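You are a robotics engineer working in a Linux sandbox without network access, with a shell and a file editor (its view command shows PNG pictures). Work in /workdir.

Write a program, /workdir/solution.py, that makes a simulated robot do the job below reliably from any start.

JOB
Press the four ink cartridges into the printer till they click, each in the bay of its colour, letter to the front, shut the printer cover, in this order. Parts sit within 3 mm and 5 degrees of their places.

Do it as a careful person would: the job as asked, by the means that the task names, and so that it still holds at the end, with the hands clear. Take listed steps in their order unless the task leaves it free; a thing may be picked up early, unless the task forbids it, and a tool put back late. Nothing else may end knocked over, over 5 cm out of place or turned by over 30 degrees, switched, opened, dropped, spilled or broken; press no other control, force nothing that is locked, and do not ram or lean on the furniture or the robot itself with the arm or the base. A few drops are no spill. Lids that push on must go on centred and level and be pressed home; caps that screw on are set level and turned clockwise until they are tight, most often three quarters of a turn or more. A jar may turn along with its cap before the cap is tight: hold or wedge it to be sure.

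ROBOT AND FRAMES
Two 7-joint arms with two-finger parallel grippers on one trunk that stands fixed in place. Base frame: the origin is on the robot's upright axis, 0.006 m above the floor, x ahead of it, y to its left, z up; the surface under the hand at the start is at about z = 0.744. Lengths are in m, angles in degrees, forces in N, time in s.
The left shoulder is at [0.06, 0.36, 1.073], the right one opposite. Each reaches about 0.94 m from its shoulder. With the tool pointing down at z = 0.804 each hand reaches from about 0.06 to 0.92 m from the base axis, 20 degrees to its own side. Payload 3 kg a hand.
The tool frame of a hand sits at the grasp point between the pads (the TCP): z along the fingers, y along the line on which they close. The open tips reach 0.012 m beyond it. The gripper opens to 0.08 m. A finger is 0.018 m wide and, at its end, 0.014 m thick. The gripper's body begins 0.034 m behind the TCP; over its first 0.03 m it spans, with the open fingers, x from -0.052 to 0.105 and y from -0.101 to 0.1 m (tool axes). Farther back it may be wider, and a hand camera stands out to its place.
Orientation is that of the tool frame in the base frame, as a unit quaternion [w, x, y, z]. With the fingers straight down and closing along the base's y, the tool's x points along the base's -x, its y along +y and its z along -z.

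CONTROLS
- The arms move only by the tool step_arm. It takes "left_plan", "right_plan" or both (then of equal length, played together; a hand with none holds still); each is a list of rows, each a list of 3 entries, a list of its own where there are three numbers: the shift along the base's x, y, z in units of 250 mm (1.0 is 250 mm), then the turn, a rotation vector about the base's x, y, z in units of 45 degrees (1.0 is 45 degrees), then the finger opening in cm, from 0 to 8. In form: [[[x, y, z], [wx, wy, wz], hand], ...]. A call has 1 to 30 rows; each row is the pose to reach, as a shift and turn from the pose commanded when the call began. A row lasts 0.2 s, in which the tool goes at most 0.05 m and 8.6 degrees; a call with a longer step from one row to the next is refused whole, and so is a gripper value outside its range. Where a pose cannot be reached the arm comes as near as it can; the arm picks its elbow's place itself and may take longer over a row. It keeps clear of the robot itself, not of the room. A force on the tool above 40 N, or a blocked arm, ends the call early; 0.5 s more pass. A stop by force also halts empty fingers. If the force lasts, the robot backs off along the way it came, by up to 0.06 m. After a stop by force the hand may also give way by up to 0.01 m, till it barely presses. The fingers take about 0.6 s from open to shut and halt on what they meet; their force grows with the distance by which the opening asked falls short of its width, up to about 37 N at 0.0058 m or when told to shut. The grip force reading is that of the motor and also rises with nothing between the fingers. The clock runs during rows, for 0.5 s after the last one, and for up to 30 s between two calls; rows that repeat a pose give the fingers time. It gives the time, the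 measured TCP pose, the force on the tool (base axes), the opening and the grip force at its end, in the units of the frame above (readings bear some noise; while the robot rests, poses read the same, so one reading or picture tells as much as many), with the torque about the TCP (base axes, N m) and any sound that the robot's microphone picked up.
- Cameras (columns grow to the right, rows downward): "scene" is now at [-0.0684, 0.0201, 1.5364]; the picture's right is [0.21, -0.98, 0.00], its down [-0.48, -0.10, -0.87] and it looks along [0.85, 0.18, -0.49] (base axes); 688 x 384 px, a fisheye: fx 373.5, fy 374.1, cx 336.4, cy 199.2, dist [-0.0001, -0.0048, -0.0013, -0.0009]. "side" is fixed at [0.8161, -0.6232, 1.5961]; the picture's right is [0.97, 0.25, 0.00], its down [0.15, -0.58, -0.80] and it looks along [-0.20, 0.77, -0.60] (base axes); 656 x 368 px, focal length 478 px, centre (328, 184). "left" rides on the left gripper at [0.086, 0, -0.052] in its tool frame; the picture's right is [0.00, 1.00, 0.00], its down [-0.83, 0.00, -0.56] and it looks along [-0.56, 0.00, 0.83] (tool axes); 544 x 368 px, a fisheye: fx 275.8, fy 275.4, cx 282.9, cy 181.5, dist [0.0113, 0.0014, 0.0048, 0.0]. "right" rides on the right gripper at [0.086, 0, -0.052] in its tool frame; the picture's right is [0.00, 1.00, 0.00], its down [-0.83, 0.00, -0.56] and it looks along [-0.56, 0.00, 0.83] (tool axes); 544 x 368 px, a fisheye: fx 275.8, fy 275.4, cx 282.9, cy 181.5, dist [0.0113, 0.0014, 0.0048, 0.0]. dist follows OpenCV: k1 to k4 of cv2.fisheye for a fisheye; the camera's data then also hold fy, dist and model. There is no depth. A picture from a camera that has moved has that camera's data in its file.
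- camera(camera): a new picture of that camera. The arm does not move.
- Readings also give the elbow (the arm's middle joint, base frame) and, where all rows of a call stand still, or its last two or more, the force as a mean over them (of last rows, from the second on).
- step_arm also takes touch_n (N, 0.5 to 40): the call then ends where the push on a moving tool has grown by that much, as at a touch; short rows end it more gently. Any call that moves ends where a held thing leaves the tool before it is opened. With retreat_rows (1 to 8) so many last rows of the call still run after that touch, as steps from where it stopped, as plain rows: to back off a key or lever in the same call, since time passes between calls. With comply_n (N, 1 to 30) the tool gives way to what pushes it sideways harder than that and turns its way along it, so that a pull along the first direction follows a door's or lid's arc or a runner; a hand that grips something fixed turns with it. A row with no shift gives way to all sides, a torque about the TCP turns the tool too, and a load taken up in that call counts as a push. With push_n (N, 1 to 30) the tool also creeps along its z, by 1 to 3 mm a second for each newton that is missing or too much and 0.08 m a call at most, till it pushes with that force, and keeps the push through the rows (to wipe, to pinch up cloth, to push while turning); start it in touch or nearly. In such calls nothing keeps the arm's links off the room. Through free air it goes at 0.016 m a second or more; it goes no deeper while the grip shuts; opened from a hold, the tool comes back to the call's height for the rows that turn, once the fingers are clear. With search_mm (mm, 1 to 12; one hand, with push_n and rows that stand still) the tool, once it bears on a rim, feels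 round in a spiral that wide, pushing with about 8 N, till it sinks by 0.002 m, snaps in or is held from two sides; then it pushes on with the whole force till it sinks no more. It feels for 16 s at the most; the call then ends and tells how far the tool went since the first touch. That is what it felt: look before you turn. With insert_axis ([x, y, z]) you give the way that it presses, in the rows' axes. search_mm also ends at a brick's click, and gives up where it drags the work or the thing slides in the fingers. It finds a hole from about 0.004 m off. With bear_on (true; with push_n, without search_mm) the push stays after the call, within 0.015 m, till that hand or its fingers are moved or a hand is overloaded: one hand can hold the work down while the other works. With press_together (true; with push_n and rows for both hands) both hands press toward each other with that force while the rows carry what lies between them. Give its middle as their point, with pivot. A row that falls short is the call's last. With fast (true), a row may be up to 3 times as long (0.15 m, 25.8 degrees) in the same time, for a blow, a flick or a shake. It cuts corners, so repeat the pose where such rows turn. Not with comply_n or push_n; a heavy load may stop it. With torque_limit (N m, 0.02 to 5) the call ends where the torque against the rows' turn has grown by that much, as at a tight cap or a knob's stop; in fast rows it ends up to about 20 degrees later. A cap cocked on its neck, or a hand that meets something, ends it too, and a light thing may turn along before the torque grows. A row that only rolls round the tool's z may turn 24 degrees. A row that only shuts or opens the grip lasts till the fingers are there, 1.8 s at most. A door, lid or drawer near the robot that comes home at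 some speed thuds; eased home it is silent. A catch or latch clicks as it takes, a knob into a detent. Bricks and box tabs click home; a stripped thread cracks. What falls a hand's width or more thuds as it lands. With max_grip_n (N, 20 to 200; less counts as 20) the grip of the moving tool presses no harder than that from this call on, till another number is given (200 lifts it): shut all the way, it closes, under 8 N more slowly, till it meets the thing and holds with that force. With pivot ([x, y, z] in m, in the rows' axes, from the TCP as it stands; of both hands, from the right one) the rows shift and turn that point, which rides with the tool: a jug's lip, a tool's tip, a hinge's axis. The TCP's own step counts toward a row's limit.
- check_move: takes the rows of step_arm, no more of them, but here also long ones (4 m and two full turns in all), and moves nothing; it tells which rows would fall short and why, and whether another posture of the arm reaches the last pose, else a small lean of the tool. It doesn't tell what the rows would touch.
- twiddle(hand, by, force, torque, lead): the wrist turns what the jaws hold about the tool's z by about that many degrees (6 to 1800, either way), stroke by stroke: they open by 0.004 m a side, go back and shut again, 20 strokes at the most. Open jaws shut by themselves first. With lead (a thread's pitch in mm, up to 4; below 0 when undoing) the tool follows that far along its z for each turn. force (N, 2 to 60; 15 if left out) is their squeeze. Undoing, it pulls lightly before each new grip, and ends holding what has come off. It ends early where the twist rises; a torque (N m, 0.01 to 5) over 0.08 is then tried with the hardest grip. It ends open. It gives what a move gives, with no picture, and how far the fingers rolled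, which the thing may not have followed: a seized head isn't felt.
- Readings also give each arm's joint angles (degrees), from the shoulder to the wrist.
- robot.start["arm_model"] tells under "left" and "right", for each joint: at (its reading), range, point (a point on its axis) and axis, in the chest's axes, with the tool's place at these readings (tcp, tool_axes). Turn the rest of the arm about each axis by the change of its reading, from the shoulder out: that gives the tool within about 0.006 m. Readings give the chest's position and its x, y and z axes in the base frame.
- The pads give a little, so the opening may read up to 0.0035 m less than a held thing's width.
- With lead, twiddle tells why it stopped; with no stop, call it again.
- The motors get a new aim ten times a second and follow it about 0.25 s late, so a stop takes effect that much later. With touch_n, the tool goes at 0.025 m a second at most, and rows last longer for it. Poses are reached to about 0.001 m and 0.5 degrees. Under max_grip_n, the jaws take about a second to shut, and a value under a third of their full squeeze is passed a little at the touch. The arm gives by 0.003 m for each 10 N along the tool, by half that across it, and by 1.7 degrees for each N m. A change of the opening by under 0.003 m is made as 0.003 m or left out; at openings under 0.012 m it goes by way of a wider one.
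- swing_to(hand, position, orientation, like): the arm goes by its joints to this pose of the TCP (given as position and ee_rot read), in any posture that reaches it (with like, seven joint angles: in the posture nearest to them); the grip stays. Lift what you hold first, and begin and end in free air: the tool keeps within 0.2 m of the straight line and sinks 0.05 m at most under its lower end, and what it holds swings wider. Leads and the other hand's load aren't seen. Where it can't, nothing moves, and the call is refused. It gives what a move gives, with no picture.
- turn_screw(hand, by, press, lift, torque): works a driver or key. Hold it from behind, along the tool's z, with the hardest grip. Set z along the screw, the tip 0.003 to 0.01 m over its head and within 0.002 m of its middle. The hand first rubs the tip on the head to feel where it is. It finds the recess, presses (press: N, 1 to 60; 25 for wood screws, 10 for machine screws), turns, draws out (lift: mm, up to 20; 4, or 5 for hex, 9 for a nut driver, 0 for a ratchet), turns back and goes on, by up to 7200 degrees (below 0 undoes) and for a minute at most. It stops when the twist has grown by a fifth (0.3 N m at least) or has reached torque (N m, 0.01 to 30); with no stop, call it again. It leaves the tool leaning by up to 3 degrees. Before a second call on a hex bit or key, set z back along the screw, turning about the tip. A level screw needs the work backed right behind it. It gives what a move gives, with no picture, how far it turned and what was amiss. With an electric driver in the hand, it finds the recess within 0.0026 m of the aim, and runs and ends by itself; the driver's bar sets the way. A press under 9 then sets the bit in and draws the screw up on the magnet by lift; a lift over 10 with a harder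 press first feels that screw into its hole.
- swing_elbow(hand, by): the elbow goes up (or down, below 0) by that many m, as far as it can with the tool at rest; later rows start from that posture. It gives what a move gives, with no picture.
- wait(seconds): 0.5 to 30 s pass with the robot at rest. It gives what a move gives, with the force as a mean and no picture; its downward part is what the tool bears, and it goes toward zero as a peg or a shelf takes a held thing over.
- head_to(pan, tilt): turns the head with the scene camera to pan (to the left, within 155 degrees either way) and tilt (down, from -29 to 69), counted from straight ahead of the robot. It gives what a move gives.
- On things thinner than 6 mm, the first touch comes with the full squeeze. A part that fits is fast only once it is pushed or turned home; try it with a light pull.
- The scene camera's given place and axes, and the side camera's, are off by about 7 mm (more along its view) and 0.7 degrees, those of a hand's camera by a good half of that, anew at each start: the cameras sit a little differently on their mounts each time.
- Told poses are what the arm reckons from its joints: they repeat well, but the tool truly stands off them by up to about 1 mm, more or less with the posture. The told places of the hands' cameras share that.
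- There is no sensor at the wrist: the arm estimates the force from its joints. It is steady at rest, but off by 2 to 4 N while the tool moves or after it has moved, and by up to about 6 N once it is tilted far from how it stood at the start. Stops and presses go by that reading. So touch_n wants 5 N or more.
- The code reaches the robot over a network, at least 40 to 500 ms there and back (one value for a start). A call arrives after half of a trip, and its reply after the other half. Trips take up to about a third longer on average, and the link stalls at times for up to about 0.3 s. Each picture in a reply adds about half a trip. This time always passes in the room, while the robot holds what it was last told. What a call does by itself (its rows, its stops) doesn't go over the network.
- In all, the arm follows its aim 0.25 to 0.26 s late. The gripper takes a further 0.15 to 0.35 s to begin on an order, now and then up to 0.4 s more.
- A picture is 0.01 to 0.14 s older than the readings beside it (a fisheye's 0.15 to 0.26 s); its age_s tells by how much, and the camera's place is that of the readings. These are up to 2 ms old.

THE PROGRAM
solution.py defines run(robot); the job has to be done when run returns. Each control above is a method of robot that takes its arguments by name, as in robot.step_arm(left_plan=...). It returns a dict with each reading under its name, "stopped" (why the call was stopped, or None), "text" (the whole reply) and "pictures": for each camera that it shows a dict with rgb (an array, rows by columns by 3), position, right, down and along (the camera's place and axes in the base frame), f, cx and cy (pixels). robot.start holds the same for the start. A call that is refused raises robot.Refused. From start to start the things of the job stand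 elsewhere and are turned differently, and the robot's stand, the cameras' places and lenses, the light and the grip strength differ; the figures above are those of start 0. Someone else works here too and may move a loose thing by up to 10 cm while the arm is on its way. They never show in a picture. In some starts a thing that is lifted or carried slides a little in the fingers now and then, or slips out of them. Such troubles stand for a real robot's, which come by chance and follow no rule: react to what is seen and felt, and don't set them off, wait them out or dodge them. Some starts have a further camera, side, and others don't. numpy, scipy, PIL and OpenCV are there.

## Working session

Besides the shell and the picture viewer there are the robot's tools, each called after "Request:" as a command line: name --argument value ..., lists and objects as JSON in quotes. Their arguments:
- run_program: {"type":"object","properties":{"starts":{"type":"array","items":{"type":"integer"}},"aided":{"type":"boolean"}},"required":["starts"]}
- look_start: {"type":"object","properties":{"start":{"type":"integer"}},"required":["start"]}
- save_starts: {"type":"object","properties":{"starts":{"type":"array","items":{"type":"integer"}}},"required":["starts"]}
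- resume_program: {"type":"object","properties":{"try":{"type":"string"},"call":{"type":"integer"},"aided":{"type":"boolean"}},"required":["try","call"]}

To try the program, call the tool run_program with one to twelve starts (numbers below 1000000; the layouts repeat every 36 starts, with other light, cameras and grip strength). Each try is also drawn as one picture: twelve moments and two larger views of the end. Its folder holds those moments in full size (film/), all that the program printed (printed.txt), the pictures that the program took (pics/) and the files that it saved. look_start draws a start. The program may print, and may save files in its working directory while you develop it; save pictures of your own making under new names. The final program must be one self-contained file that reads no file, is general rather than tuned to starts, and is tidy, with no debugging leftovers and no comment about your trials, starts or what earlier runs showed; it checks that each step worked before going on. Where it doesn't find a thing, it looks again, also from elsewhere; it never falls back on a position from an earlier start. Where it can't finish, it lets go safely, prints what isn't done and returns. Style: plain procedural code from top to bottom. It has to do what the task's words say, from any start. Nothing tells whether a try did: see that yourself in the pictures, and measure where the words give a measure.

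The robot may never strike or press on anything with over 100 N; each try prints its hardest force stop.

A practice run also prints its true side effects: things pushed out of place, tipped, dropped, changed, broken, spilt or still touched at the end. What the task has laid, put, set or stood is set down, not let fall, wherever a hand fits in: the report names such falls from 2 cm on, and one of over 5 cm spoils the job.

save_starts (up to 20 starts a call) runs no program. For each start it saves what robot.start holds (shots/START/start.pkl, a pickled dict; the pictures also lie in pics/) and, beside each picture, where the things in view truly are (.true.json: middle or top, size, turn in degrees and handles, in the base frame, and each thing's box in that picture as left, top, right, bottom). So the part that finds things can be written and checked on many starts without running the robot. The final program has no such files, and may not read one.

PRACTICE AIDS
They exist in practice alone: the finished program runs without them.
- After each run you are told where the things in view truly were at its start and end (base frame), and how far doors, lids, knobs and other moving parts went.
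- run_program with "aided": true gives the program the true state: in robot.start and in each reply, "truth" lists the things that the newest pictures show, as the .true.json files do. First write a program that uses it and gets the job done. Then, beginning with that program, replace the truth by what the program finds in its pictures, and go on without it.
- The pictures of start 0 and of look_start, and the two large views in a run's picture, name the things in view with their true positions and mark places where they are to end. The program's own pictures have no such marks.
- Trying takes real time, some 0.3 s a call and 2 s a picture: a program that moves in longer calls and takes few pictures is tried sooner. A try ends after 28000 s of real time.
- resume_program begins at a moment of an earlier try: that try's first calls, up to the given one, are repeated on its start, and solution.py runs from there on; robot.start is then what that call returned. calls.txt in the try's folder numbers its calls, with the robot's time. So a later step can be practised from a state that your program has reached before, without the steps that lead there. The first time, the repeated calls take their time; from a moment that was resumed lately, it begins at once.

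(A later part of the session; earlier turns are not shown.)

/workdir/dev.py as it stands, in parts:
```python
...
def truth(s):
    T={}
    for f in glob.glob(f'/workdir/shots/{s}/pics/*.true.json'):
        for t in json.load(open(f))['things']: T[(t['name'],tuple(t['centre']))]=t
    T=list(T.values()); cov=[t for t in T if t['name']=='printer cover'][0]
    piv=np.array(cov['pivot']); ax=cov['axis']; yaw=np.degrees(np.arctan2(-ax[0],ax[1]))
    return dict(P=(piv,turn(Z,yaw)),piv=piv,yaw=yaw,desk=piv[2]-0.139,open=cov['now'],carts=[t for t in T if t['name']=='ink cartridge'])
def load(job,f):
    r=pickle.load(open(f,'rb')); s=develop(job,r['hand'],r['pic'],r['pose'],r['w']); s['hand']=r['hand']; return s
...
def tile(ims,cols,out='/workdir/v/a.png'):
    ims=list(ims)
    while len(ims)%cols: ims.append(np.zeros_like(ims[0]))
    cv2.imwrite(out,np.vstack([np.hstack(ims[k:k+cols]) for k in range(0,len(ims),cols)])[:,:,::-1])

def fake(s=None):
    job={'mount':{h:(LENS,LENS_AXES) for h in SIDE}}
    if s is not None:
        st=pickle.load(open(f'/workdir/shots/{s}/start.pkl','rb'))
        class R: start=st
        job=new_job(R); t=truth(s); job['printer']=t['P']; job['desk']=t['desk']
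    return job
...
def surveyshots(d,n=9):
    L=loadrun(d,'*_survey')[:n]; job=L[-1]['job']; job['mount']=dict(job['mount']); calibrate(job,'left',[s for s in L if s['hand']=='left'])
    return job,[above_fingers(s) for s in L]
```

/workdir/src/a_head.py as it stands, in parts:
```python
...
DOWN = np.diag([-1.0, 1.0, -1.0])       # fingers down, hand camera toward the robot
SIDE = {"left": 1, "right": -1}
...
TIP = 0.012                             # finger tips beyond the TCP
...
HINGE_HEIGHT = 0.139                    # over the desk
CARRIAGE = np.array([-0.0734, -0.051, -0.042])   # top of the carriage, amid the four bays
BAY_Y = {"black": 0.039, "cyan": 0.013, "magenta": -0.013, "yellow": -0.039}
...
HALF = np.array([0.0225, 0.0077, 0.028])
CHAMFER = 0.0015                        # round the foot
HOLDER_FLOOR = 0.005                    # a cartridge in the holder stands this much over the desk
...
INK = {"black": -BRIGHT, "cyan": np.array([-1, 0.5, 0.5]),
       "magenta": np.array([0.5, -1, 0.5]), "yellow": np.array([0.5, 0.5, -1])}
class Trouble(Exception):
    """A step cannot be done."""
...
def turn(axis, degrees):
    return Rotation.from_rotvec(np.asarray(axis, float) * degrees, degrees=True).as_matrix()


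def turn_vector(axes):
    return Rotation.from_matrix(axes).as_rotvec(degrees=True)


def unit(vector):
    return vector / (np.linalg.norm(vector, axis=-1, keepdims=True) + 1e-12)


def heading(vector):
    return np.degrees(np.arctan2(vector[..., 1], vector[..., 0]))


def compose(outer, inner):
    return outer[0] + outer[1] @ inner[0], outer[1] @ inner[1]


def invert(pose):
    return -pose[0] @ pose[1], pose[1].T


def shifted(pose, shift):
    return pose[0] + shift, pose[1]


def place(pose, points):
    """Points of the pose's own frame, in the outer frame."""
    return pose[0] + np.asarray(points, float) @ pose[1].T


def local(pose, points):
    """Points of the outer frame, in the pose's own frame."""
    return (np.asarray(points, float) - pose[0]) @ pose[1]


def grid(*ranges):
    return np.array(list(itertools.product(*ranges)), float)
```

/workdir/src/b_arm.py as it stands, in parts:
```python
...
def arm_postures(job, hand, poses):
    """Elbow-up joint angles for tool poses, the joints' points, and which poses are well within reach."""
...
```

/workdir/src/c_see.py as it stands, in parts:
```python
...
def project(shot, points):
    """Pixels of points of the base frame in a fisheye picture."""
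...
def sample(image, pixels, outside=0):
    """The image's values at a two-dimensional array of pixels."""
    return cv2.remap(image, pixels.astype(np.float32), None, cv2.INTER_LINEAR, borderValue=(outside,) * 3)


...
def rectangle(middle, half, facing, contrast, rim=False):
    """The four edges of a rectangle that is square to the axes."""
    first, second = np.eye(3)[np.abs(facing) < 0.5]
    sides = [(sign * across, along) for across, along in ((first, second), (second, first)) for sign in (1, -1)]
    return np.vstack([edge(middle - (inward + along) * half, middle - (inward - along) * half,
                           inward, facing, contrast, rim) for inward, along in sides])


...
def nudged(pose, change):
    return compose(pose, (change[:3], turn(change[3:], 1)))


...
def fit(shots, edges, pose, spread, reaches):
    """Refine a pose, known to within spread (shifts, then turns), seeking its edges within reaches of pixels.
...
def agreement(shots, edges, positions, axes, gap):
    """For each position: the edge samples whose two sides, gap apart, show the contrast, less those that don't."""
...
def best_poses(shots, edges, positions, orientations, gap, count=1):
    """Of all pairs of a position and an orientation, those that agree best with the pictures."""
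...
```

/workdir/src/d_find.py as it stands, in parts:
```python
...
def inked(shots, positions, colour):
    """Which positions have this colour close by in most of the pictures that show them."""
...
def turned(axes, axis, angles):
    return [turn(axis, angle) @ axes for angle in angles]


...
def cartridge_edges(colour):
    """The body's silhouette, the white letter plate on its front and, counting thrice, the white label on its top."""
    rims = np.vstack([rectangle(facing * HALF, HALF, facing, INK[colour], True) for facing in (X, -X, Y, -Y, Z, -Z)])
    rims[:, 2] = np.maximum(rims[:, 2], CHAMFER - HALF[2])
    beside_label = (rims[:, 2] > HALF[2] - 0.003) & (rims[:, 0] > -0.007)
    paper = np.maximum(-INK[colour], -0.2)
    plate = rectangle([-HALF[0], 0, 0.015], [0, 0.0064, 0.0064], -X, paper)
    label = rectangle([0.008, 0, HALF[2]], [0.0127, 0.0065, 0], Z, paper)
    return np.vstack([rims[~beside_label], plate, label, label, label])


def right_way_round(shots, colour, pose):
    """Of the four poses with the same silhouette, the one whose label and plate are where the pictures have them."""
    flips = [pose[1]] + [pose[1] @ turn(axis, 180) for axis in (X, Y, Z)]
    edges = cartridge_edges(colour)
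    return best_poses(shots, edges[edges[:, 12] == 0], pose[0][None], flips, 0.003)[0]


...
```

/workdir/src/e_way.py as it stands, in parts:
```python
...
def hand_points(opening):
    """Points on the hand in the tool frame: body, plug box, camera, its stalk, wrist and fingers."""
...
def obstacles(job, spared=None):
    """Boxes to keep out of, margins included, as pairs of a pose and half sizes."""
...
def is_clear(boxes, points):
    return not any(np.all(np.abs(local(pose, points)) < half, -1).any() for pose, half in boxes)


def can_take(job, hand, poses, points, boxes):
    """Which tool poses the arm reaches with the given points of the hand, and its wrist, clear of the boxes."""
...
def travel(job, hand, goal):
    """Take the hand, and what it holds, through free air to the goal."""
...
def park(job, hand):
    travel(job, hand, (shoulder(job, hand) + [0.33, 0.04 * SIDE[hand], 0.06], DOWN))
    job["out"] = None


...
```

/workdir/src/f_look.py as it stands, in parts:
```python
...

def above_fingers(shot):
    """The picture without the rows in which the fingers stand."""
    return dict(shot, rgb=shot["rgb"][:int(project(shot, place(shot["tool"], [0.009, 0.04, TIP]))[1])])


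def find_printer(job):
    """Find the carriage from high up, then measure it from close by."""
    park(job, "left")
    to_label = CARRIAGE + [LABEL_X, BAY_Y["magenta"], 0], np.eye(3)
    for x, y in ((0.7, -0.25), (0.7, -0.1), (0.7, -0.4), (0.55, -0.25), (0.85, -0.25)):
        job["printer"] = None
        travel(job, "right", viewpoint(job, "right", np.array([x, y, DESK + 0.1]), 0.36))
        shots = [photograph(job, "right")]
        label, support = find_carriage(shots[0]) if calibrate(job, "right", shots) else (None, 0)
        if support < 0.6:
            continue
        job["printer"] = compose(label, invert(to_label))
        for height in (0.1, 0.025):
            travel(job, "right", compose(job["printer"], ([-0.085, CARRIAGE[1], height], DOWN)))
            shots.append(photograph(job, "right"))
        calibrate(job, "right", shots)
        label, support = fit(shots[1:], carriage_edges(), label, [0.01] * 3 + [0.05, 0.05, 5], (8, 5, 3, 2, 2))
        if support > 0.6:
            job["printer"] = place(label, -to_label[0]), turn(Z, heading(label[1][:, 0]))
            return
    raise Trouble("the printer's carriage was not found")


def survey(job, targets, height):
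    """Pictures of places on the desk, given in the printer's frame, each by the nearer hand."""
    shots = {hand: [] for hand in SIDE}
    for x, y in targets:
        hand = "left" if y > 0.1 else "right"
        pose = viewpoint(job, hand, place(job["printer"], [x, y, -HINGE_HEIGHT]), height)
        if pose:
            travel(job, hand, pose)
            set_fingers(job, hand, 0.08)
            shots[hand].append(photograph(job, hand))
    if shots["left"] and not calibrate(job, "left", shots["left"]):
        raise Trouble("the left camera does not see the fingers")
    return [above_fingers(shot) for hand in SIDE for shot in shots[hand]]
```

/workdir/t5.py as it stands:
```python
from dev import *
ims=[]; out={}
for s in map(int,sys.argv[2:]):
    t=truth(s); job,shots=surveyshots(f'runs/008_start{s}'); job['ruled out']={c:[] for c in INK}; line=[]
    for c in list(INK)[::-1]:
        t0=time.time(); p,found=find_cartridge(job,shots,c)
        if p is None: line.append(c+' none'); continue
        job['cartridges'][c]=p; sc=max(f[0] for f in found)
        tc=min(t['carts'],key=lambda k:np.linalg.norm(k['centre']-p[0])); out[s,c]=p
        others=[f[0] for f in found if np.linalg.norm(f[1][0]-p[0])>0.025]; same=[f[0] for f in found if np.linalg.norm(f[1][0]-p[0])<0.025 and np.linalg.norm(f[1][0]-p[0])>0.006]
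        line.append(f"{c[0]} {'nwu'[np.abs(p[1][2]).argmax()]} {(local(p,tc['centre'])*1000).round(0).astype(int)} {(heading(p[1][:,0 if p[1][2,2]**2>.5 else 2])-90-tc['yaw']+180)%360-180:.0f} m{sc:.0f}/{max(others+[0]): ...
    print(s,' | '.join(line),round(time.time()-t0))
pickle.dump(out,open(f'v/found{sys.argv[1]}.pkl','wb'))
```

```bash
cd /workdir && python - <<'EOF'
p='/workdir/src/d_find.py'; s=open(p).read()
a=s.index('def right_way_round(')
s=s[:a]+'''def right_way_round(shots, edges, pose):
    """Of the poses with the same silhouette or the same place of the label, the one that agrees best."""
    alike = [pose] + [compose(pose, (np.zeros(3), turn(axis, 180))) for axis in (X, Y, Z)]
    alike.append(compose(pose, (2 * LABEL_MIDDLE * X, turn(Z, 180))))
    return max(alike, key=lambda other: agreement(shots, edges, other[0][None], other[1], 0.003)[0])


def half_height(axes):
    return np.abs(axes[2]) @ HALF


def refine_resting(shots, edges, pose, reach):
    """Fit a resting cartridge within reach of a guess. Returns its pose and the share of its edges borne out."""
    steps = np.linspace(-reach, reach, int(reach / 0.0008))
    pose, = best_poses(shots, edges[::2], pose[0] + grid(steps, steps, [0]),
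                       turned(pose[1], Z, range(-12, 13, 4)), 0.003)
    upward = np.abs(pose[1][2])
    spread = np.r_[0.006 - 0.005 * upward, 0.1 + 8 * upward]
    pose, _ = fit(shots, edges, pose, spread, (3, 2))
    return fit(shots, edges, right_way_round(shots, edges, pose), spread, (3, 2, 2))


def find_cartridge(job, colour):
    """The likeliest pose of a cartridge, resting on any face on the desk or in the holder, or None."""
    spots = grid(np.arange(-0.46, 0.12, 0.005), np.arange(-0.36, 0.7, 0.005), [-HINGE_HEIGHT])
    spots = place(job["printer"], spots[(spots[:, 0] < -0.16) | (np.abs(spots[:, 1]) > 0.18)])
    for position in [pose[0] for pose in job["cartridges"].values()] + job["ruled out"][colour]:
        spots = spots[np.linalg.norm((spots - position)[:, :2], axis=1) > 0.022]
    shots, edges, found = job["shots"], cartridge_edges(colour), []
    for rest, trust in ((np.eye(3), 1), (turn(X, 90), 1), (turn(Y, 90), 0.5), (turn(X, 180), 0.5)):
        middles = spots + (half_height(rest) + 0.7 * HOLDER_FLOOR * (rest[2, 2] == 1)) * Z
        for guess in best_poses(shots, edges[::3], middles[inked(shots, middles, colour)],
                                turned(rest, Z, range(0, 360, 15)), 0.005, 3):
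            pose, support = refine_resting(shots, edges, guess, 0.005)
            found.append((trust * support * agreement(shots, edges, pose[0][None], pose[1], 0.003)[0], pose))
    merit, pose = max(found, key=lambda result: result[0], default=(0, None))
    job["dev"] = found
    return pose if merit > 12 else None


def find_held(shot, colour, held):
    """The pose of a held cartridge in the tool's frame, near the one expected, or None."""
    view, edges = dict(shot, camera=compose(invert(shot["tool"]), shot["camera"])), cartridge_edges(colour)
    steps = np.arange(-0.014, 0.0141, 0.0014)
    held, = best_poses([view], edges[::2], held[0] + grid(steps, [0], steps), turned(held[1], Y, range(-32, 33, 4)), 0.002)
    closing = np.abs(held[1][1])
    spread = np.r_[0.005 - 0.004 * closing, 0.3 + 8 * closing]
    held, _ = fit([view], edges, held, spread, (4, 3))
    held, support = fit([view], edges, right_way_round([view], edges, held), spread, (3, 2, 2))
    LOG("held", colour, held[0] * 1000, turn_vector(held[1] @ DOWN), round(support, 2))
    return held if support > 0.4 else None


def cluttered(shots, points):
    """Which points no picture shows against the bare desk, so that something may stand there."""
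    free = np.zeros(len(points), bool)
    for shot in shots:
        bright, square = shot["rgb"].mean(2), np.ones((3, 3))
        rough = cv2.morphologyEx(bright, cv2.MORPH_GRADIENT, square) > 0.12
        bare = (bright > 0.55) & (np.ptp(shot["rgb"], axis=2) < 0.15) & ~rough
        free |= sample(cv2.erode(bare.astype(np.float32), square), project(shot, points)[None])[0] > 0.5
    return ~free
'''
s=s.replace("rectangle([0.008, 0, HALF[2]]","rectangle([LABEL_MIDDLE, 0, HALF[2]]")
open(p,'w').write(s)
p='/workdir/src/a_head.py'; s=open(p).read()
s=s.replace("CHAMFER = 0.0015 ","LABEL_MIDDLE = 0.008                    # the white label on the top, behind the middle\nCHAMFER = 0.0015 ")
open(p,'w').write(s)
p='/workdir/dev.py'; s=open(p).read()
s+='''
def LOG(*a): pass
'''
open(p,'w').write(s)
EOF
sed -i "s/p,found=find_cartridge(job,shots,c)/job['shots']=shots; p=find_cartridge(job,c); found=job['dev']/" t5.py
export OMP_NUM_THREADS=1; python t5.py a 5 7 9 13 14 16 > v/l1.txt 2>&1 & python t5.py b 18 34 21 22 27 10 > v/l2.txt 2>&1; wait; cat v/l1.txt v/l2.txt
cat > t10.py <<'EOF'
from dev import *
ims=[]
for s in (5,7,9,13,16,22,34,18):
    job,shots=surveyshots(f'runs/008_start{s}'); g=grid(np.arange(0.15,-0.5,-0.003),np.arange(0.6,0.0,-0.003),[-HINGE_HEIGHT]); n=len(np.arange(0.6,0.0,-0.003))
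    M=[]
    for h in (0.008,0.025,0.055):
        P=place(job['printer'],g+h*Z); M.append(np.concatenate([cluttered(shots,P[k:k+30000]) for k in range(0,len(P),30000)]).reshape(-1,n))
    im=(255-np.stack(M,2)*255).astype(np.uint8); im=cv2.resize(im,None,fx=2,fy=2,interpolation=0); cv2.putText(im,str(s),(5,20),0,.7,(255,0,0),2); ims.append(im)
tile(ims,4)
EOF
python t10.py
```

```text
5 y w [1 2 2] 100 m80/4/21 | m u [2 0 1] 1 m132/1/3 | c u [ 1 -1  1] 0 m142/3/2 | b u [2 0 0] 0 m91/29/57 13
7 y w [2 0 0] -103 m60/7/4 | m u [2 1 0] -0 m145/2/8 | c u [1 0 1] -0 m122/1/4 | b u [ 2 -1  1] -1 m103/16/6 12
9 y u [2 2 1] -0 m168/3/7 | m u [2 1 0] 1 m96/0/3 | c u [ 1 -1  0] -1 m85/1/4 | b w [ 1 -1  2] 78 m43/21/0 13
13 y u [2 1 0] -1 m186/3/10 | m u [1 1 0] 2 m119/2/5 | c u [ 2 -1  0] -0 m97/2/5 | b w [ 2 -1  0] 78 m70/20/2 11
14 y w [0 0 1] -102 m74/4/15 | m u [2 1 0] 0 m97/1/2 | c u [ 2 -1  0] -1 m106/2/5 | b u [ 2 -1  0] -1 m102/17/0 12
16 y u [3 0 0] 1 m174/1/8 | m u [3 1 0] 1 m172/0/4 | c u [ 0 -1  0] 1 m140/2/7 | b w [-1  0  2] 78 m66/13/0 11
18 y u [3 0 0] -0 m162/3/5 | m u [3 0 0] -0 m113/0/2 | c u [1 0 0] 0 m119/0/2 | b w [ 0 -1  0] -101 m67/30/4 11
34 y w [ 3  2 -1] -87 m71/1/11 | m u [ 2 -1  1] 1 m133/0/2 | c u [1 1 1] 0 m63/9/1 | b u [2 1 0] 1 m137/25/5 12
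21 y u [1 1 1] -1 m183/7/3 | m u [ 2  0 -1] 0 m62/2/9 | c u [ 3 -1  1] 0 m124/4/5 | b u [3 0 1] -0 m137/29/3 11
22 y u [4 0 0] -0 m158/6/12 | m u [3 0 1] -1 m187/2/12 | c u [ 1 -1  2] -1 m131/1/10 | b u [ 1 -1  1] -0 m123/19/5 14
27 y u [2 1 1] -1 m181/5/5 | m u [2 1 1] 1 m178/1/4 | c u [ 2 -2  2] -1 m106/1/0 | b u [2 1 0] -0 m175/19/0 10
10 y u [1 0 0] -1 m116/4/9 | m u [ 1  0 -1] 0 m125/0/6 | c u [ 1  1 -1] 0 m132/1/2 | b u [2 0 0] 0 m99/32/0 11
```

View /workdir/v/a.png

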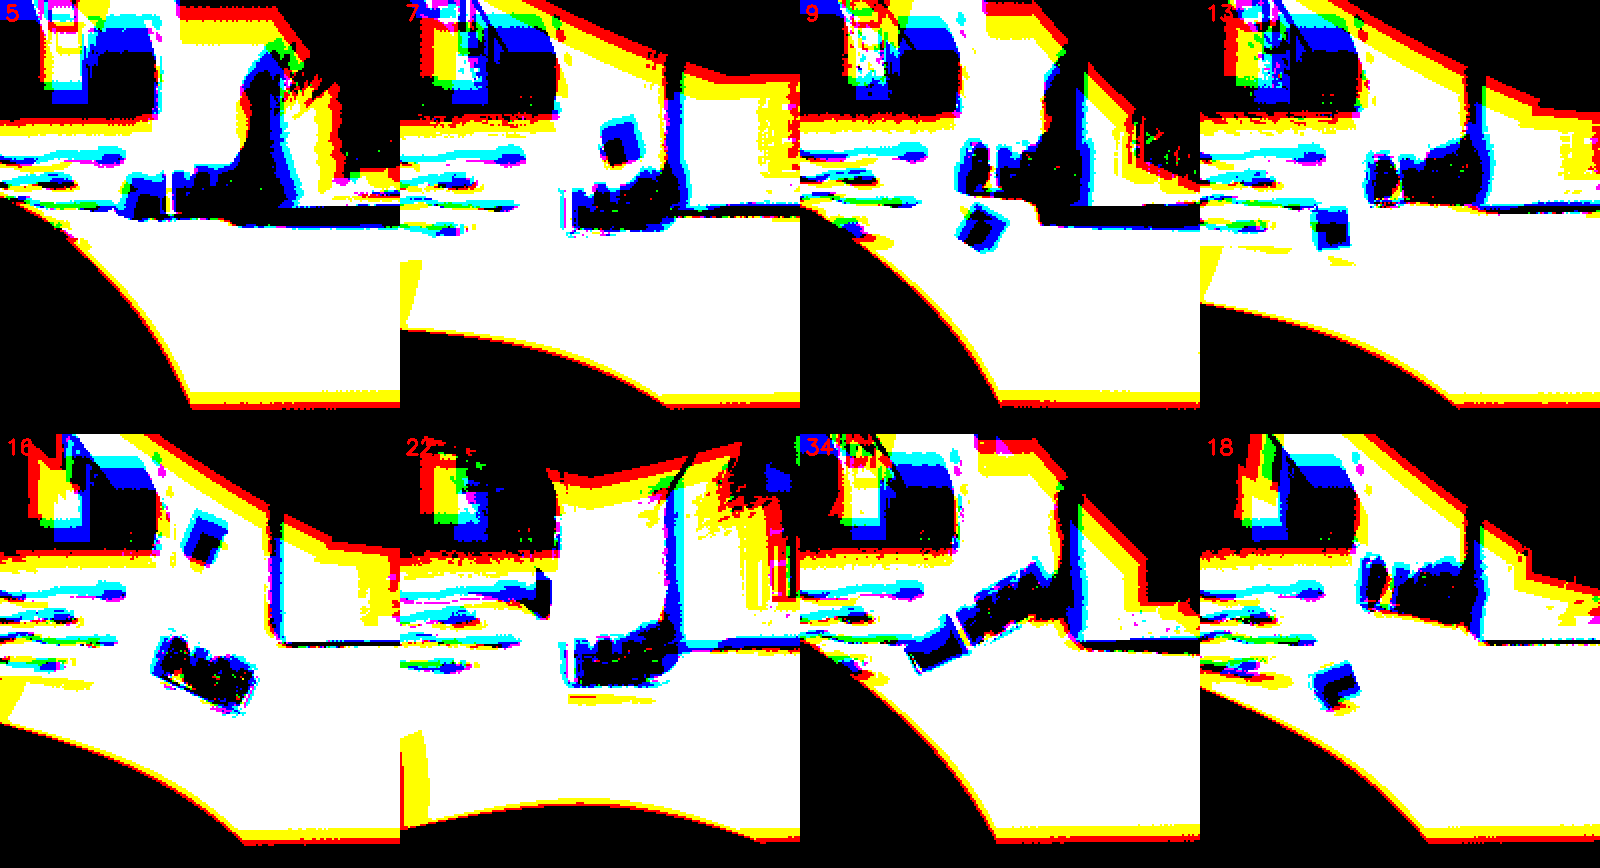

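```bash
cd /workdir && python - <<'EOF'
p='/workdir/src/d_find.py'; s=open(p).read()
s=s.replace('''        bright, square = shot["rgb"].mean(2), np.ones((3, 3))
        rough = cv2.morphologyEx(bright, cv2.MORPH_GRADIENT, square) > 0.12
        bare = (bright > 0.55) & (np.ptp(shot["rgb"], axis=2) < 0.15) & ~rough
        free |= sample(cv2.erode(bare.astype(np.float32), square), project(shot, points)[None])[0] > 0.5
''','''        free |= sample(shot["bare"], project(shot, points)[None])[0] > 0.5
''')
open(p,'w').write(s)
p='/workdir/src/f_look.py'; s=open(p).read()
a=s.index('def above_fingers('); b=s.index('def find_printer(')
s=s[:a]+'''def desk_view(shot):
    """The picture without the rows in which the fingers stand, and with a mask of the bare desk."""
    rgb = shot["rgb"][:int(project(shot, place(shot["tool"], [0.009, 0.04, TIP]))[1])]
    bright = rgb.mean(2)
    smooth = cv2.morphologyEx(bright, cv2.MORPH_GRADIENT, np.ones((3, 3))) < 0.1
    bare = (smooth & (bright > 0.55) & (np.ptp(rgb, axis=2) < 0.15)).astype(np.float32)
    return dict(shot, rgb=rgb, bare=cv2.morphologyEx(bare, cv2.MORPH_OPEN, np.ones((15, 15))))


'''+s[b:]
s=s.replace('''    return [above_fingers(shot) for hand in SIDE for shot in shots[hand]]''','''    job["shots"] = [desk_view(shot) for hand in SIDE for shot in shots[hand]]''')
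s+='''

def look_for(job, colours):
    """Find these cartridges, looking from ever more places."""
    near = [(-0.12, 0.23), (-0.12, 0.4), (-0.25, 0.27)]
    wide = [(-0.3, -0.15), (-0.3, 0.08), (-0.28, 0.25), (-0.3, 0.45), (-0.1, 0.55), (-0.05, 0.3)]
    for targets, height in ((near, 0.28), (wide, 0.33)):
        missing = [colour for colour in reversed(colours) if colour not in job["cartridges"]]
        if missing:
            survey(job, targets, height)
        for colour in missing:
            pose = find_cartridge(job, colour)
            if pose:
                job["cartridges"][colour] = pose
'''
open(p,'w').write(s)
p='/workdir/dev.py'; s=open(p).read()
s=s.replace('above_fingers','desk_view'); open(p,'w').write(s)
EOF
cat > src/g_plan.py <<'EOF'


# ---------------------------------------------------------------- choosing grips

def desk_height(job):
    return job["printer"][0][2] - HINGE_HEIGHT


def bay_pose(job, colour, depth):
    """The pose of a cartridge whose foot is this deep in its bay."""
    return compose(job["printer"], (CARRIAGE + [0, BAY_Y[colour], HALF[2] - depth], np.eye(3)))


def fits_bay(hand, held):
    """Whether the right hand has the cartridge by the top of its wide faces, letter toward the camera."""
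    return (hand == "right" and np.linalg.norm(turn_vector(held[1] @ DOWN)) < 13
            and np.all(np.abs(place(held, HALF[2] * Z)) < [0.012, 0.003, 0.007]))


def opening_for(held):
    return 2 * np.abs(held[1][1]) @ HALF + 0.009


def grips(job, pose):
    """Tool poses that take a resting cartridge from above, with the quarter turn that each is meant to give it."""
    found = []
    level = np.flatnonzero(np.abs(pose[1][2]) < 0.7)
    for closing, lengthwise in (level, level[::-1]):
        for sign, lean in grid((1, -1), (0, 12, -12, 24, -24, 36, -36)):
            across = unit(sign * pose[1][:, closing] * [1, 1, 0])
            axes = turn(across, lean) @ np.stack([np.cross(Z, across), across, -Z], 1)
            lowest = np.abs(axes[2]) @ [0.009, 0, TIP]
            top = np.r_[pose[0][:2], max(pose[0][2] + half_height(pose[1]), desk_height(job) + lowest + 0.003)]
            found.append(((top, axes), 0))
            if abs(lean) > 20:
                toward_hand = -unit(axes[:, 2] * [1, 1, 0])
                found.append(((top + (HALF[lengthwise] - 0.011) * toward_hand, axes), -90 * np.sign(lean)))
    return found


def clutter_cost(job, points):
    """A measure of how much of the hand may be among other things on the desk."""
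    heights = points[:, 2] - desk_height(job)
    if heights.min() > 0.08:
        return 0.0
    low = heights < 0.08
    return np.where(heights[low] < 0.025, 0.3, 0.02) @ cluttered(job["shots"], points[low])


def free_spot(job, colour):
    """A bare place on the desk in front of the printer, which both hands reach well."""
    spots = place(job["printer"], grid(np.arange(-0.4, -0.27, 0.02), np.arange(-0.1, 0.45, 0.02), [-HINGE_HEIGHT]))
    patch = grid(*[np.arange(-0.06, 0.061, 0.02)] * 2, [0.01])
    costs = np.linalg.norm(spots[:, :2] - [0.45, 0], axis=1)
    costs += cluttered(job["shots"], (spots[:, None] + patch).reshape(-1, 3)).reshape(len(spots), -1).mean(1) * 3
    others = [pose[0] for other, pose in job["cartridges"].items() if other != colour]
    for position in others + list(place(job["printer"], grid([-0.16], np.arange(-0.18, 0.19, 0.04), [0]))):
        costs += np.maximum(0, 0.17 - np.linalg.norm((spots - position)[:, :2], axis=1))
    return spots[costs.argmin()]


def resting_place(job, hand, colour, held, axes, spot):
    """A pose at the spot, with the same face down as axes, in which the hand can leave the cartridge, or None."""
    level = turn(np.cross(unit(np.round(axes[2]) @ axes.T), Z), np.degrees(1)) @ axes
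    poses = [(spot + half_height(level) * Z, spun) for spun in turned(level, Z, range(0, 360, 15))]
    tools = [compose(pose, invert(held)) for pose in poses]
    points = hand_points(opening_for(held))
    good, angles = can_take(job, hand, tools, points, obstacles(job, colour))
    costs = [clutter_cost(job, place(tools[k], points)) + np.abs(angles[k, [2, 4]]).sum() / 200
             + np.abs(angles[k, 6] + 45) / 600 + np.linalg.norm(turn_vector(poses[k][1])) / 400
             if good[k] else np.inf for k in range(len(poses))]
    return poses[np.argmin(costs)] if good.any() else None


def moves_left(axes):
    """How often a cartridge must still be picked up when it rests like this on the free desk."""
    return 2 - round(axes[2, 2])


def choose_grip(job, colour):
    """The hand, the tool pose and the quarter turn that bring the cartridge nearest to its bay."""
    pose, spot, options = job["cartridges"][colour], free_spot(job, colour), []
    for hand in SIDE:
        tools, rolls = zip(*grips(job, pose))
        reached, angles = can_take(job, hand, tools, np.zeros((0, 3)), [])
        for tool, roll, joints in itertools.compress(zip(tools, rolls, angles), reached):
            held = compose(invert(tool), pose)
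            points = place(tool, hand_points(opening_for(held)))
            if not is_clear(obstacles(job, colour), points):
                continue
            lean = np.degrees(np.arccos(np.clip(-tool[1][2, 2], -1, 1)))
            direct = lean < 1 and fits_bay(hand, held)
            cost = 0 if direct else moves_left(turn(tool[1][:, 1], roll) @ pose[1])
            cost += clutter_cost(job, points) + lean / 150 + max(0, 65 - joints[3]) / 100
            cost += abs(joints[6] + 45) / 2000 + 0.05 * (hand != "right") + 0.05 * (abs(held[1][1, 1]) < 0.5)
            cost += 2 * sum(np.allclose(tool[0], tried[0], atol=0.008) and np.allclose(tool[1], tried[1], atol=0.1)
                            for tried in job["failed grips"])
            options.append((cost, hand, tool, roll, direct))
    for cost, hand, tool, roll, direct in sorted(options, key=lambda option: option[0]):
        held = compose(invert(tool), pose)
        if direct or resting_place(job, hand, colour, held, turn(tool[1][:, 1], roll) @ pose[1], spot):
            LOG("grip", colour, hand, round(cost, 2), roll, direct, held[1].round(1).tolist())
            return hand, tool, roll
    raise Trouble(f"no hand can take the {colour} cartridge where it is")
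EOF
cat > sim1.py <<'EOF'
from dev import *
import dev
F={**pickle.load(open('v/founda.pkl','rb')),**pickle.load(open('v/foundb.pkl','rb'))}
COL=['cyan','magenta','black','yellow']
def truecarts(s):
    t=truth(s); tray=[c for c in t['carts'] if c['centre'][2]-t['desk']>0.031]
    tray.sort(key=lambda c:local(t['P'],c['centre'])[1])
    return {COL[k]:nudged((np.array(c['centre']),turn(Z,c['yaw']+90)),np.r_[-.002,0,0,0,0,0]) for k,c in enumerate(tray)}
for s in map(int,sys.argv[1:]):
    t0=time.time()
    if (s,'black') in F:
        j2,shots=surveyshots(f'runs/008_start{s}'); job=fake(s); job['shots']=shots; job['cartridges']={c:F[s,c] for c in INK}; dev.cluttered=cluttered
    else:
        job=fake(s); job['cartridges']=truecarts(s); dev.cluttered=lambda sh,p:np.zeros(len(p),bool)
    job['failed grips']=[]; line=[]
    def follow(job,hand,rows,**o): job['aim'][hand]=rows[-1]
    dev.follow=follow; park(job,'left'); park(job,'right')
    order=sorted(job['cartridges'],key=lambda c:(moves_left(job['cartridges'][c][1]),-local(job['printer'],job['cartridges'][c][0])[1]))
    for c in order:
        line.append('| '+c[0])
        try:
          for k in range(5):
            hand,tool,roll=choose_grip(job,c); pose=job['cartridges'][c]; held=compose(invert(tool),pose)
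            lean=np.degrees(np.arccos(np.clip(-tool[1][2,2],-1,1)))*np.sign(tool[1][2,0])
            cl=clutter_cost(job,place(tool,hand_points(opening_for(held))))
            line.append(f"{hand[0].upper()}{'xyz'[np.abs(held[1][1]).argmax()]}{lean:+.0f}"+('r' if roll else '')+(f'({cl:.1f})' if cl>.05 else ''))
            job['opening'][hand]=opening_for(held); travel(job,hand,shifted(tool,0.045*Z))
            job['aim'][hand]=shifted(tool,0.07*Z); job['held']=held; del job['cartridges'][c]; job['opening'][hand]=0
            if fits_bay(hand,held):
                travel(job,hand,compose(bay_pose(job,c,-0.055),invert(held))); job['held']=None; break
            new=resting_place(job,hand,c,held,turn(tool[1][:,1],roll)@pose[1],free_spot(job,c))
            travel(job,hand,shifted(compose(new,invert(held)),0.025*Z)); job['held']=None; job['cartridges'][c]=new; job['aim'][hand]=shifted(job['aim'][hand],0.035*Z)
        except Trouble as e: line.append(f'!!{e}'); job['held']=None; job['cartridges'].pop(c,None)
    print(s,*line,round(time.time()-t0),flush=True)
EOF
export OMP_NUM_THREADS=1; python sim1.py $(seq 0 17) > v/l1.txt 2>&1 & python sim1.py $(seq 18 35) > v/l2.txt 2>&1; wait; cat v/l1.txt v/l2.txt
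```

```text
0 | y Ry+0 | b Ry+0 | m Lx+0 Ry+0 | c Lx-12 Ry+0 1
1 | y Ry+0 | b Ry+0 | m Ry+0 | c Lx+0 Ry+0 1
2 | y Ry+0 | b Ry+0 | m Lx+0 Ry+0 | c Lx-24 Ry+0 1
3 | y Ry+0 | b Ry+0 | m Lx+0 Ry+0 | c Lx+0 Ry+0 1
4 | y Ry+0 | b Ry+0 | m Ry+0 | c Lx+0 Ry+0 1
5 | b Ry+0(0.6) | m Lx+0(0.6) Ry+0 | c Lx-24(1.3) Ry+0 | y Rz+24(3.4) Rx-24r !!no free way for the right hand 2
6 | y Ry+0 | b Ry+0 | m Ry+0 | c Ry+0 Ry+0 1
7 | b Ry+0(0.9) | m Lx+0(0.3) Ry+0 | c Lx-24(0.6) Ry+0 | y Lz-24r(2.7) Ry-24r Ry+0 Ry+0 3
8 | y Ly+0 Ry+0 | b Ly+0 Ry+0 | m Lx+0 Ry+0 | c Lx-12 Ry+0 2
9 | y Ry+0(0.4) | m Lx+0(0.4) Ry+0 | c Rx+36(1.1) Ry+0 | b Rz+24(1.2) Rz+0(0.1) Rx-24r(0.1) Ry+0 3
10 | y Lx+0(0.3) Ry+0 | b Lx+12(0.4) Ry+0 | m Lx+0(0.6) Ry+0 | c !!no hand can take the cyan cartridge where it is 2
11 | y Ly+0 Ry+0 | b Ly+0 Ry+0 | m Lx+0 Ry+0 | c Lx-36 Ry+0 2
12 | y Ry+0 | b Ry+0 | m Lx+0 Ry+0 | c Lx+0 Ry+0 1
13 | y Lx+0(0.4) Ry+0 | m Lx+0(0.6) Ry+0 | c Lx-24(1.2) Ry+0 | b Rx-24r(2.3) Ry+0 2
14 | b Lx+0(0.5) Ry+0 | m Lx+0(0.6) Ry+0 | c Lx-12(0.8) Ry+0 | y Lx+36(0.8) Lx-24r(0.5) Ry+0 3
15 | y Ry+0 | b Ry+0 | m Ry+0 | c Lx+0 Ry+0 1
16 | y Ry+0(0.6) | m Ry+0(0.7) | c Rx+12(0.1) Ry+0 | b Lx-12(2.7) Rx+0 Rx+0 Rx+0 Rx+0 3
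17 | y Ly+0 Ry+0 | b Ly+0 Ry+0 | m Ly+0 Ry+0 | c Lx+0 Ry+0 2
18 | y Lx+0(0.3) Ry+0 | m Lx+0(0.6) Ry+0 | c Lx-24(0.9) Ry+0 | b Lx+24(1.9) Rz+0 Rx-24r Ry+0 3
19 | y Ry+0 | b Ry+0 | m Lx+0 Ry+0 | c Lx-12 Ry+0 1
20 | y Ry+0 | b Ry+0 | m Ry+0 | c Ry+0 1
21 | y Ry+0(0.6) | b Ry+0(0.7) | c Lx+0(0.1) Ry+0 | m !!no hand can take the magenta cartridge where it is 2
22 | y Ly+0(0.2) Ry+0 | b Lx+0(0.4) Ry+0 | m Lx+0(0.5) Ry+0 | c Ry+12(0.6) !!no free way for the right hand 2
23 | y Ly+0 Ry+0 | b Ry+0 | m Ry+0 | c Lx+0 Ry+0 1
24 | y Ly+0 Ry+0 | b Ry+0 | m Ry+0 | c Ry+0 1
25 | y Ly+0 Ry+0 | b Ly+0 Ry+0 | m Lx+0 Ry+0 | c Lx-36 Ry+0 2
26 | y Ry+0 | b Ry+0 | m Lx+0 Ry+0 | c Lx-24 Ry+0 1
27 | b Ly+0(0.1) Ry+0 | y Ry+0(0.4) | m Ry+0(0.7) | c Ry+0(0.4) Ry+0 2
28 | y Ry+0 | b Ry+0 | m Ry+0 | c Ry+0 Ry+0 1
29 | y Ry+0 | b Ry+0 Ry+0 | m Ry+0 | c Ry-12 Ry+0 1
30 | y Ry+0 | b Ry+0 | m Ry+0 | c Lx-12 Ry+0 1
31 | y Ry+0 | b Ry+0 | m Ry+0 | c Lx+0 Ry+0 1
32 | y Ry+0 | b Ry+0 | m Ry+0 | c Lx+0 Ry+0 1
33 | y Ry+0 | b Ry+0 | m Lx+0 Ry+0 | c Lx-24 Ry+0 1
34 | b Ry+0(0.7) | m Lx+0(0.2) Ry+0 | c Lx-12(0.5) Ry+0 | y Rx+12(0.7) Rx-24r Ry+0 3
35 | y Ry+0 | b Ry+0 | m Lx+0 Ry+0 | c Lx-12 Ry+0 1
```

```bash
cd /workdir && cat > t11.py <<'EOF'
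from dev import *
F={**pickle.load(open('v/founda.pkl','rb')),**pickle.load(open('v/foundb.pkl','rb'))}
def dist(boxes,pts): return min(np.max(np.abs(local(p,pts))-h,1).min() for p,h in boxes)
for s,c in ((10,'cyan'),(21,'magenta'),(22,'cyan'),(16,'black')):
    job=fake(s); pose=F[s,c]; print(s,c,local(job['printer'],pose[0])*1000,heading(local((0*X,job['printer'][1]),pose[1][:,0])).round())
    level=np.flatnonzero(np.abs(pose[1][2])<.7)
    for cl in level:
      for sign in (1,-1):
        line=[]
        for lean in range(-60,61,12):
            across=unit(sign*pose[1][:,cl]*[1,1,0]); axes=turn(across,lean)@np.stack([np.cross(Z,across),across,-Z],1)
            tool=(pose[0]+half_height(pose[1])*Z,axes); pts=place(tool,hand_points(2*HALF[cl]+.009)); b=obstacles(job)
            r=''.join(h[0].upper() if arm_postures(job,h,[tool])[2][0] else '-' for h in SIDE)
            line.append(f"{lean}:{dist(b[:1],pts)*1000:.0f},{dist(b[1:2],pts)*1000:.0f},{dist(b[2:],pts)*1000:.0f}{r}")
        print('  ','xyz'[cl],sign,*line)
EOF
python t11.py
```

```text
10 cyan [ -83.93  239.19 -105.87] 147.0
   x 1 -60:-63,-8,11-R -48:-52,14,3-R -36:-45,38,0LR -24:-44,46,2LR -12:-44,47,1LR 0:-33,48,15L- 12:-16,47,22L- 24:-7,46,28L- 36:0,45,35-- 48:7,45,42-- 60:14,37,49--
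   x -1 -60:14,-8,49-- -48:7,14,42-- -36:0,38,35-- -24:-7,46,28L- -12:-14,47,22L- 0:-20,48,15L- 12:-30,47,1LR 24:-38,46,2L- 36:-45,45,0L- 48:-52,45,3L- 60:-63,37,11LR
   y 1 -60:-69,-8,-16-- -48:-60,14,-16-- -36:-57,38,-16-- -24:-51,46,-16-- -12:-48,47,6L- 0:-44,48,14L- 12:-40,47,21-- 24:-34,46,30-- 36:-27,45,41-- 48:-19,45,55-- 60:-13,37,71--
   y -1 -60:-13,-8,69-- -48:-19,14,60L- -36:-27,38,54L- -24:-34,46,44L- -12:-40,47,38L- 0:-44,48,32L- 12:-48,47,13L- 24:-51,46,-16-- 36:-57,45,-16-- 48:-60,45,-16-- 60:-69,37,-16--
21 magenta [  15.72  238.78 -109.59] 156.0
   x 1 -60:-72,-11,-16-- -48:-64,10,-16-R -36:-71,34,-16-R -24:-67,42,-16-R -12:-60,43,-16-R 0:-37,44,-8-- 12:-20,43,-3-- 24:-6,42,10-- 36:9,41,28-- 48:21,42,49-- 60:24,33,59--
   x -1 -60:24,-11,59-- -48:22,10,59-- -36:15,34,59-- -24:7,42,48-- -12:-1,43,34-- 0:-8,44,10-- 12:-21,43,-16-- 24:-33,42,-16-- 36:-44,41,-16-- 48:-53,42,-16-R 60:-72,33,-16--
   y 1 -60:-67,-11,10-- -48:-64,10,-9-- -36:-59,34,-15-- -24:-54,42,-16-- -12:-52,43,-15-- 0:-49,44,-11-- 12:-46,43,2-R 24:-43,42,10LR 36:-40,41,15LR 48:-36,42,25LR 60:-33,33,34LR
   y -1 -60:-33,-11,34L- -48:-36,10,25LR -36:-40,34,15LR -24:-43,42,10LR -12:-46,43,2-R 0:-49,44,-11-- 12:-52,43,-15-- 24:-54,42,-16-- 36:-59,41,-15-- 48:-64,42,-9-- 60:-67,33,10--
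22 cyan [-183.6   220.67 -107.85] 180.0
   x 1 -60:-56,-10,45-- -48:-44,12,46-R -36:-31,36,44-R -24:-18,44,43-R -12:-4,45,44LR 0:-4,46,48LR 12:-4,45,56L- 24:-4,44,64L- 36:4,43,72L- 48:15,43,81L- 60:21,35,89L-
   x -1 -60:21,-10,89L- -48:21,12,81L- -36:19,36,72L- -24:6,44,64L- -12:-6,45,56L- 0:-16,46,48L- 12:-19,45,44L- 24:-19,44,43L- 36:-31,43,44LR 48:-44,43,46LR 60:-56,35,45L-
   y 1 -60:-62,-10,10-- -48:-51,12,10-- -36:-40,36,10-- -24:-29,44,32L- -12:-20,45,50L- 0:-6,46,50LR 12:1,45,52LR 24:9,44,71LR 36:9,43,96LR 48:9,43,119-R 60:9,35,119-R
   y -1 -60:9,-10,119-- -48:9,12,115-R -36:1,36,106LR -24:1,44,100LR -12:1,45,92LR 0:-6,46,82LR 12:-20,45,70L- 24:-29,44,32L- 36:-40,43,10-- 48:-51,43,10-- 60:-62,35,10--
16 black [  -1.47  293.03 -132.03] -114.0
   x 1 -60:-33,-54,32-- -48:-28,-32,19-- -36:-22,-9,19-- -24:-14,-1,21-- -12:-5,0,30-- 0:5,2,40-- 12:8,0,46L- 24:11,-1,52LR 36:15,-1,58LR 48:18,-1,64LR 60:21,-9,72-R
   x -1 -60:21,-54,72-- -48:18,-32,64LR -36:15,-9,58LR -24:11,-1,52LR -12:8,0,46L- 0:5,2,40-- 12:-5,0,30-- 24:-14,-1,21-- 36:-22,-1,19-- 48:-28,-1,19-- 60:-33,-9,32--
   z 1 -60:76,-54,111-- -48:76,-32,111-- -36:69,-9,104-- -24:61,-1,96-- -12:53,0,88-- 0:29,2,64-- 12:2,0,18-- 24:-20,-1,-5-- 36:-39,-1,-9-- 48:-61,-1,-10-R 60:-74,-9,-8--
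   z -1 -60:-74,-54,-8-- -48:-61,-32,-10-R -36:-39,-9,-9-R -24:-21,-1,-5-R -12:-12,0,18-- 0:2,2,37-- 12:14,0,49-- 24:29,-1,64-- 36:48,-1,83-- 48:68,-1,103-- 60:76,-9,111--
```

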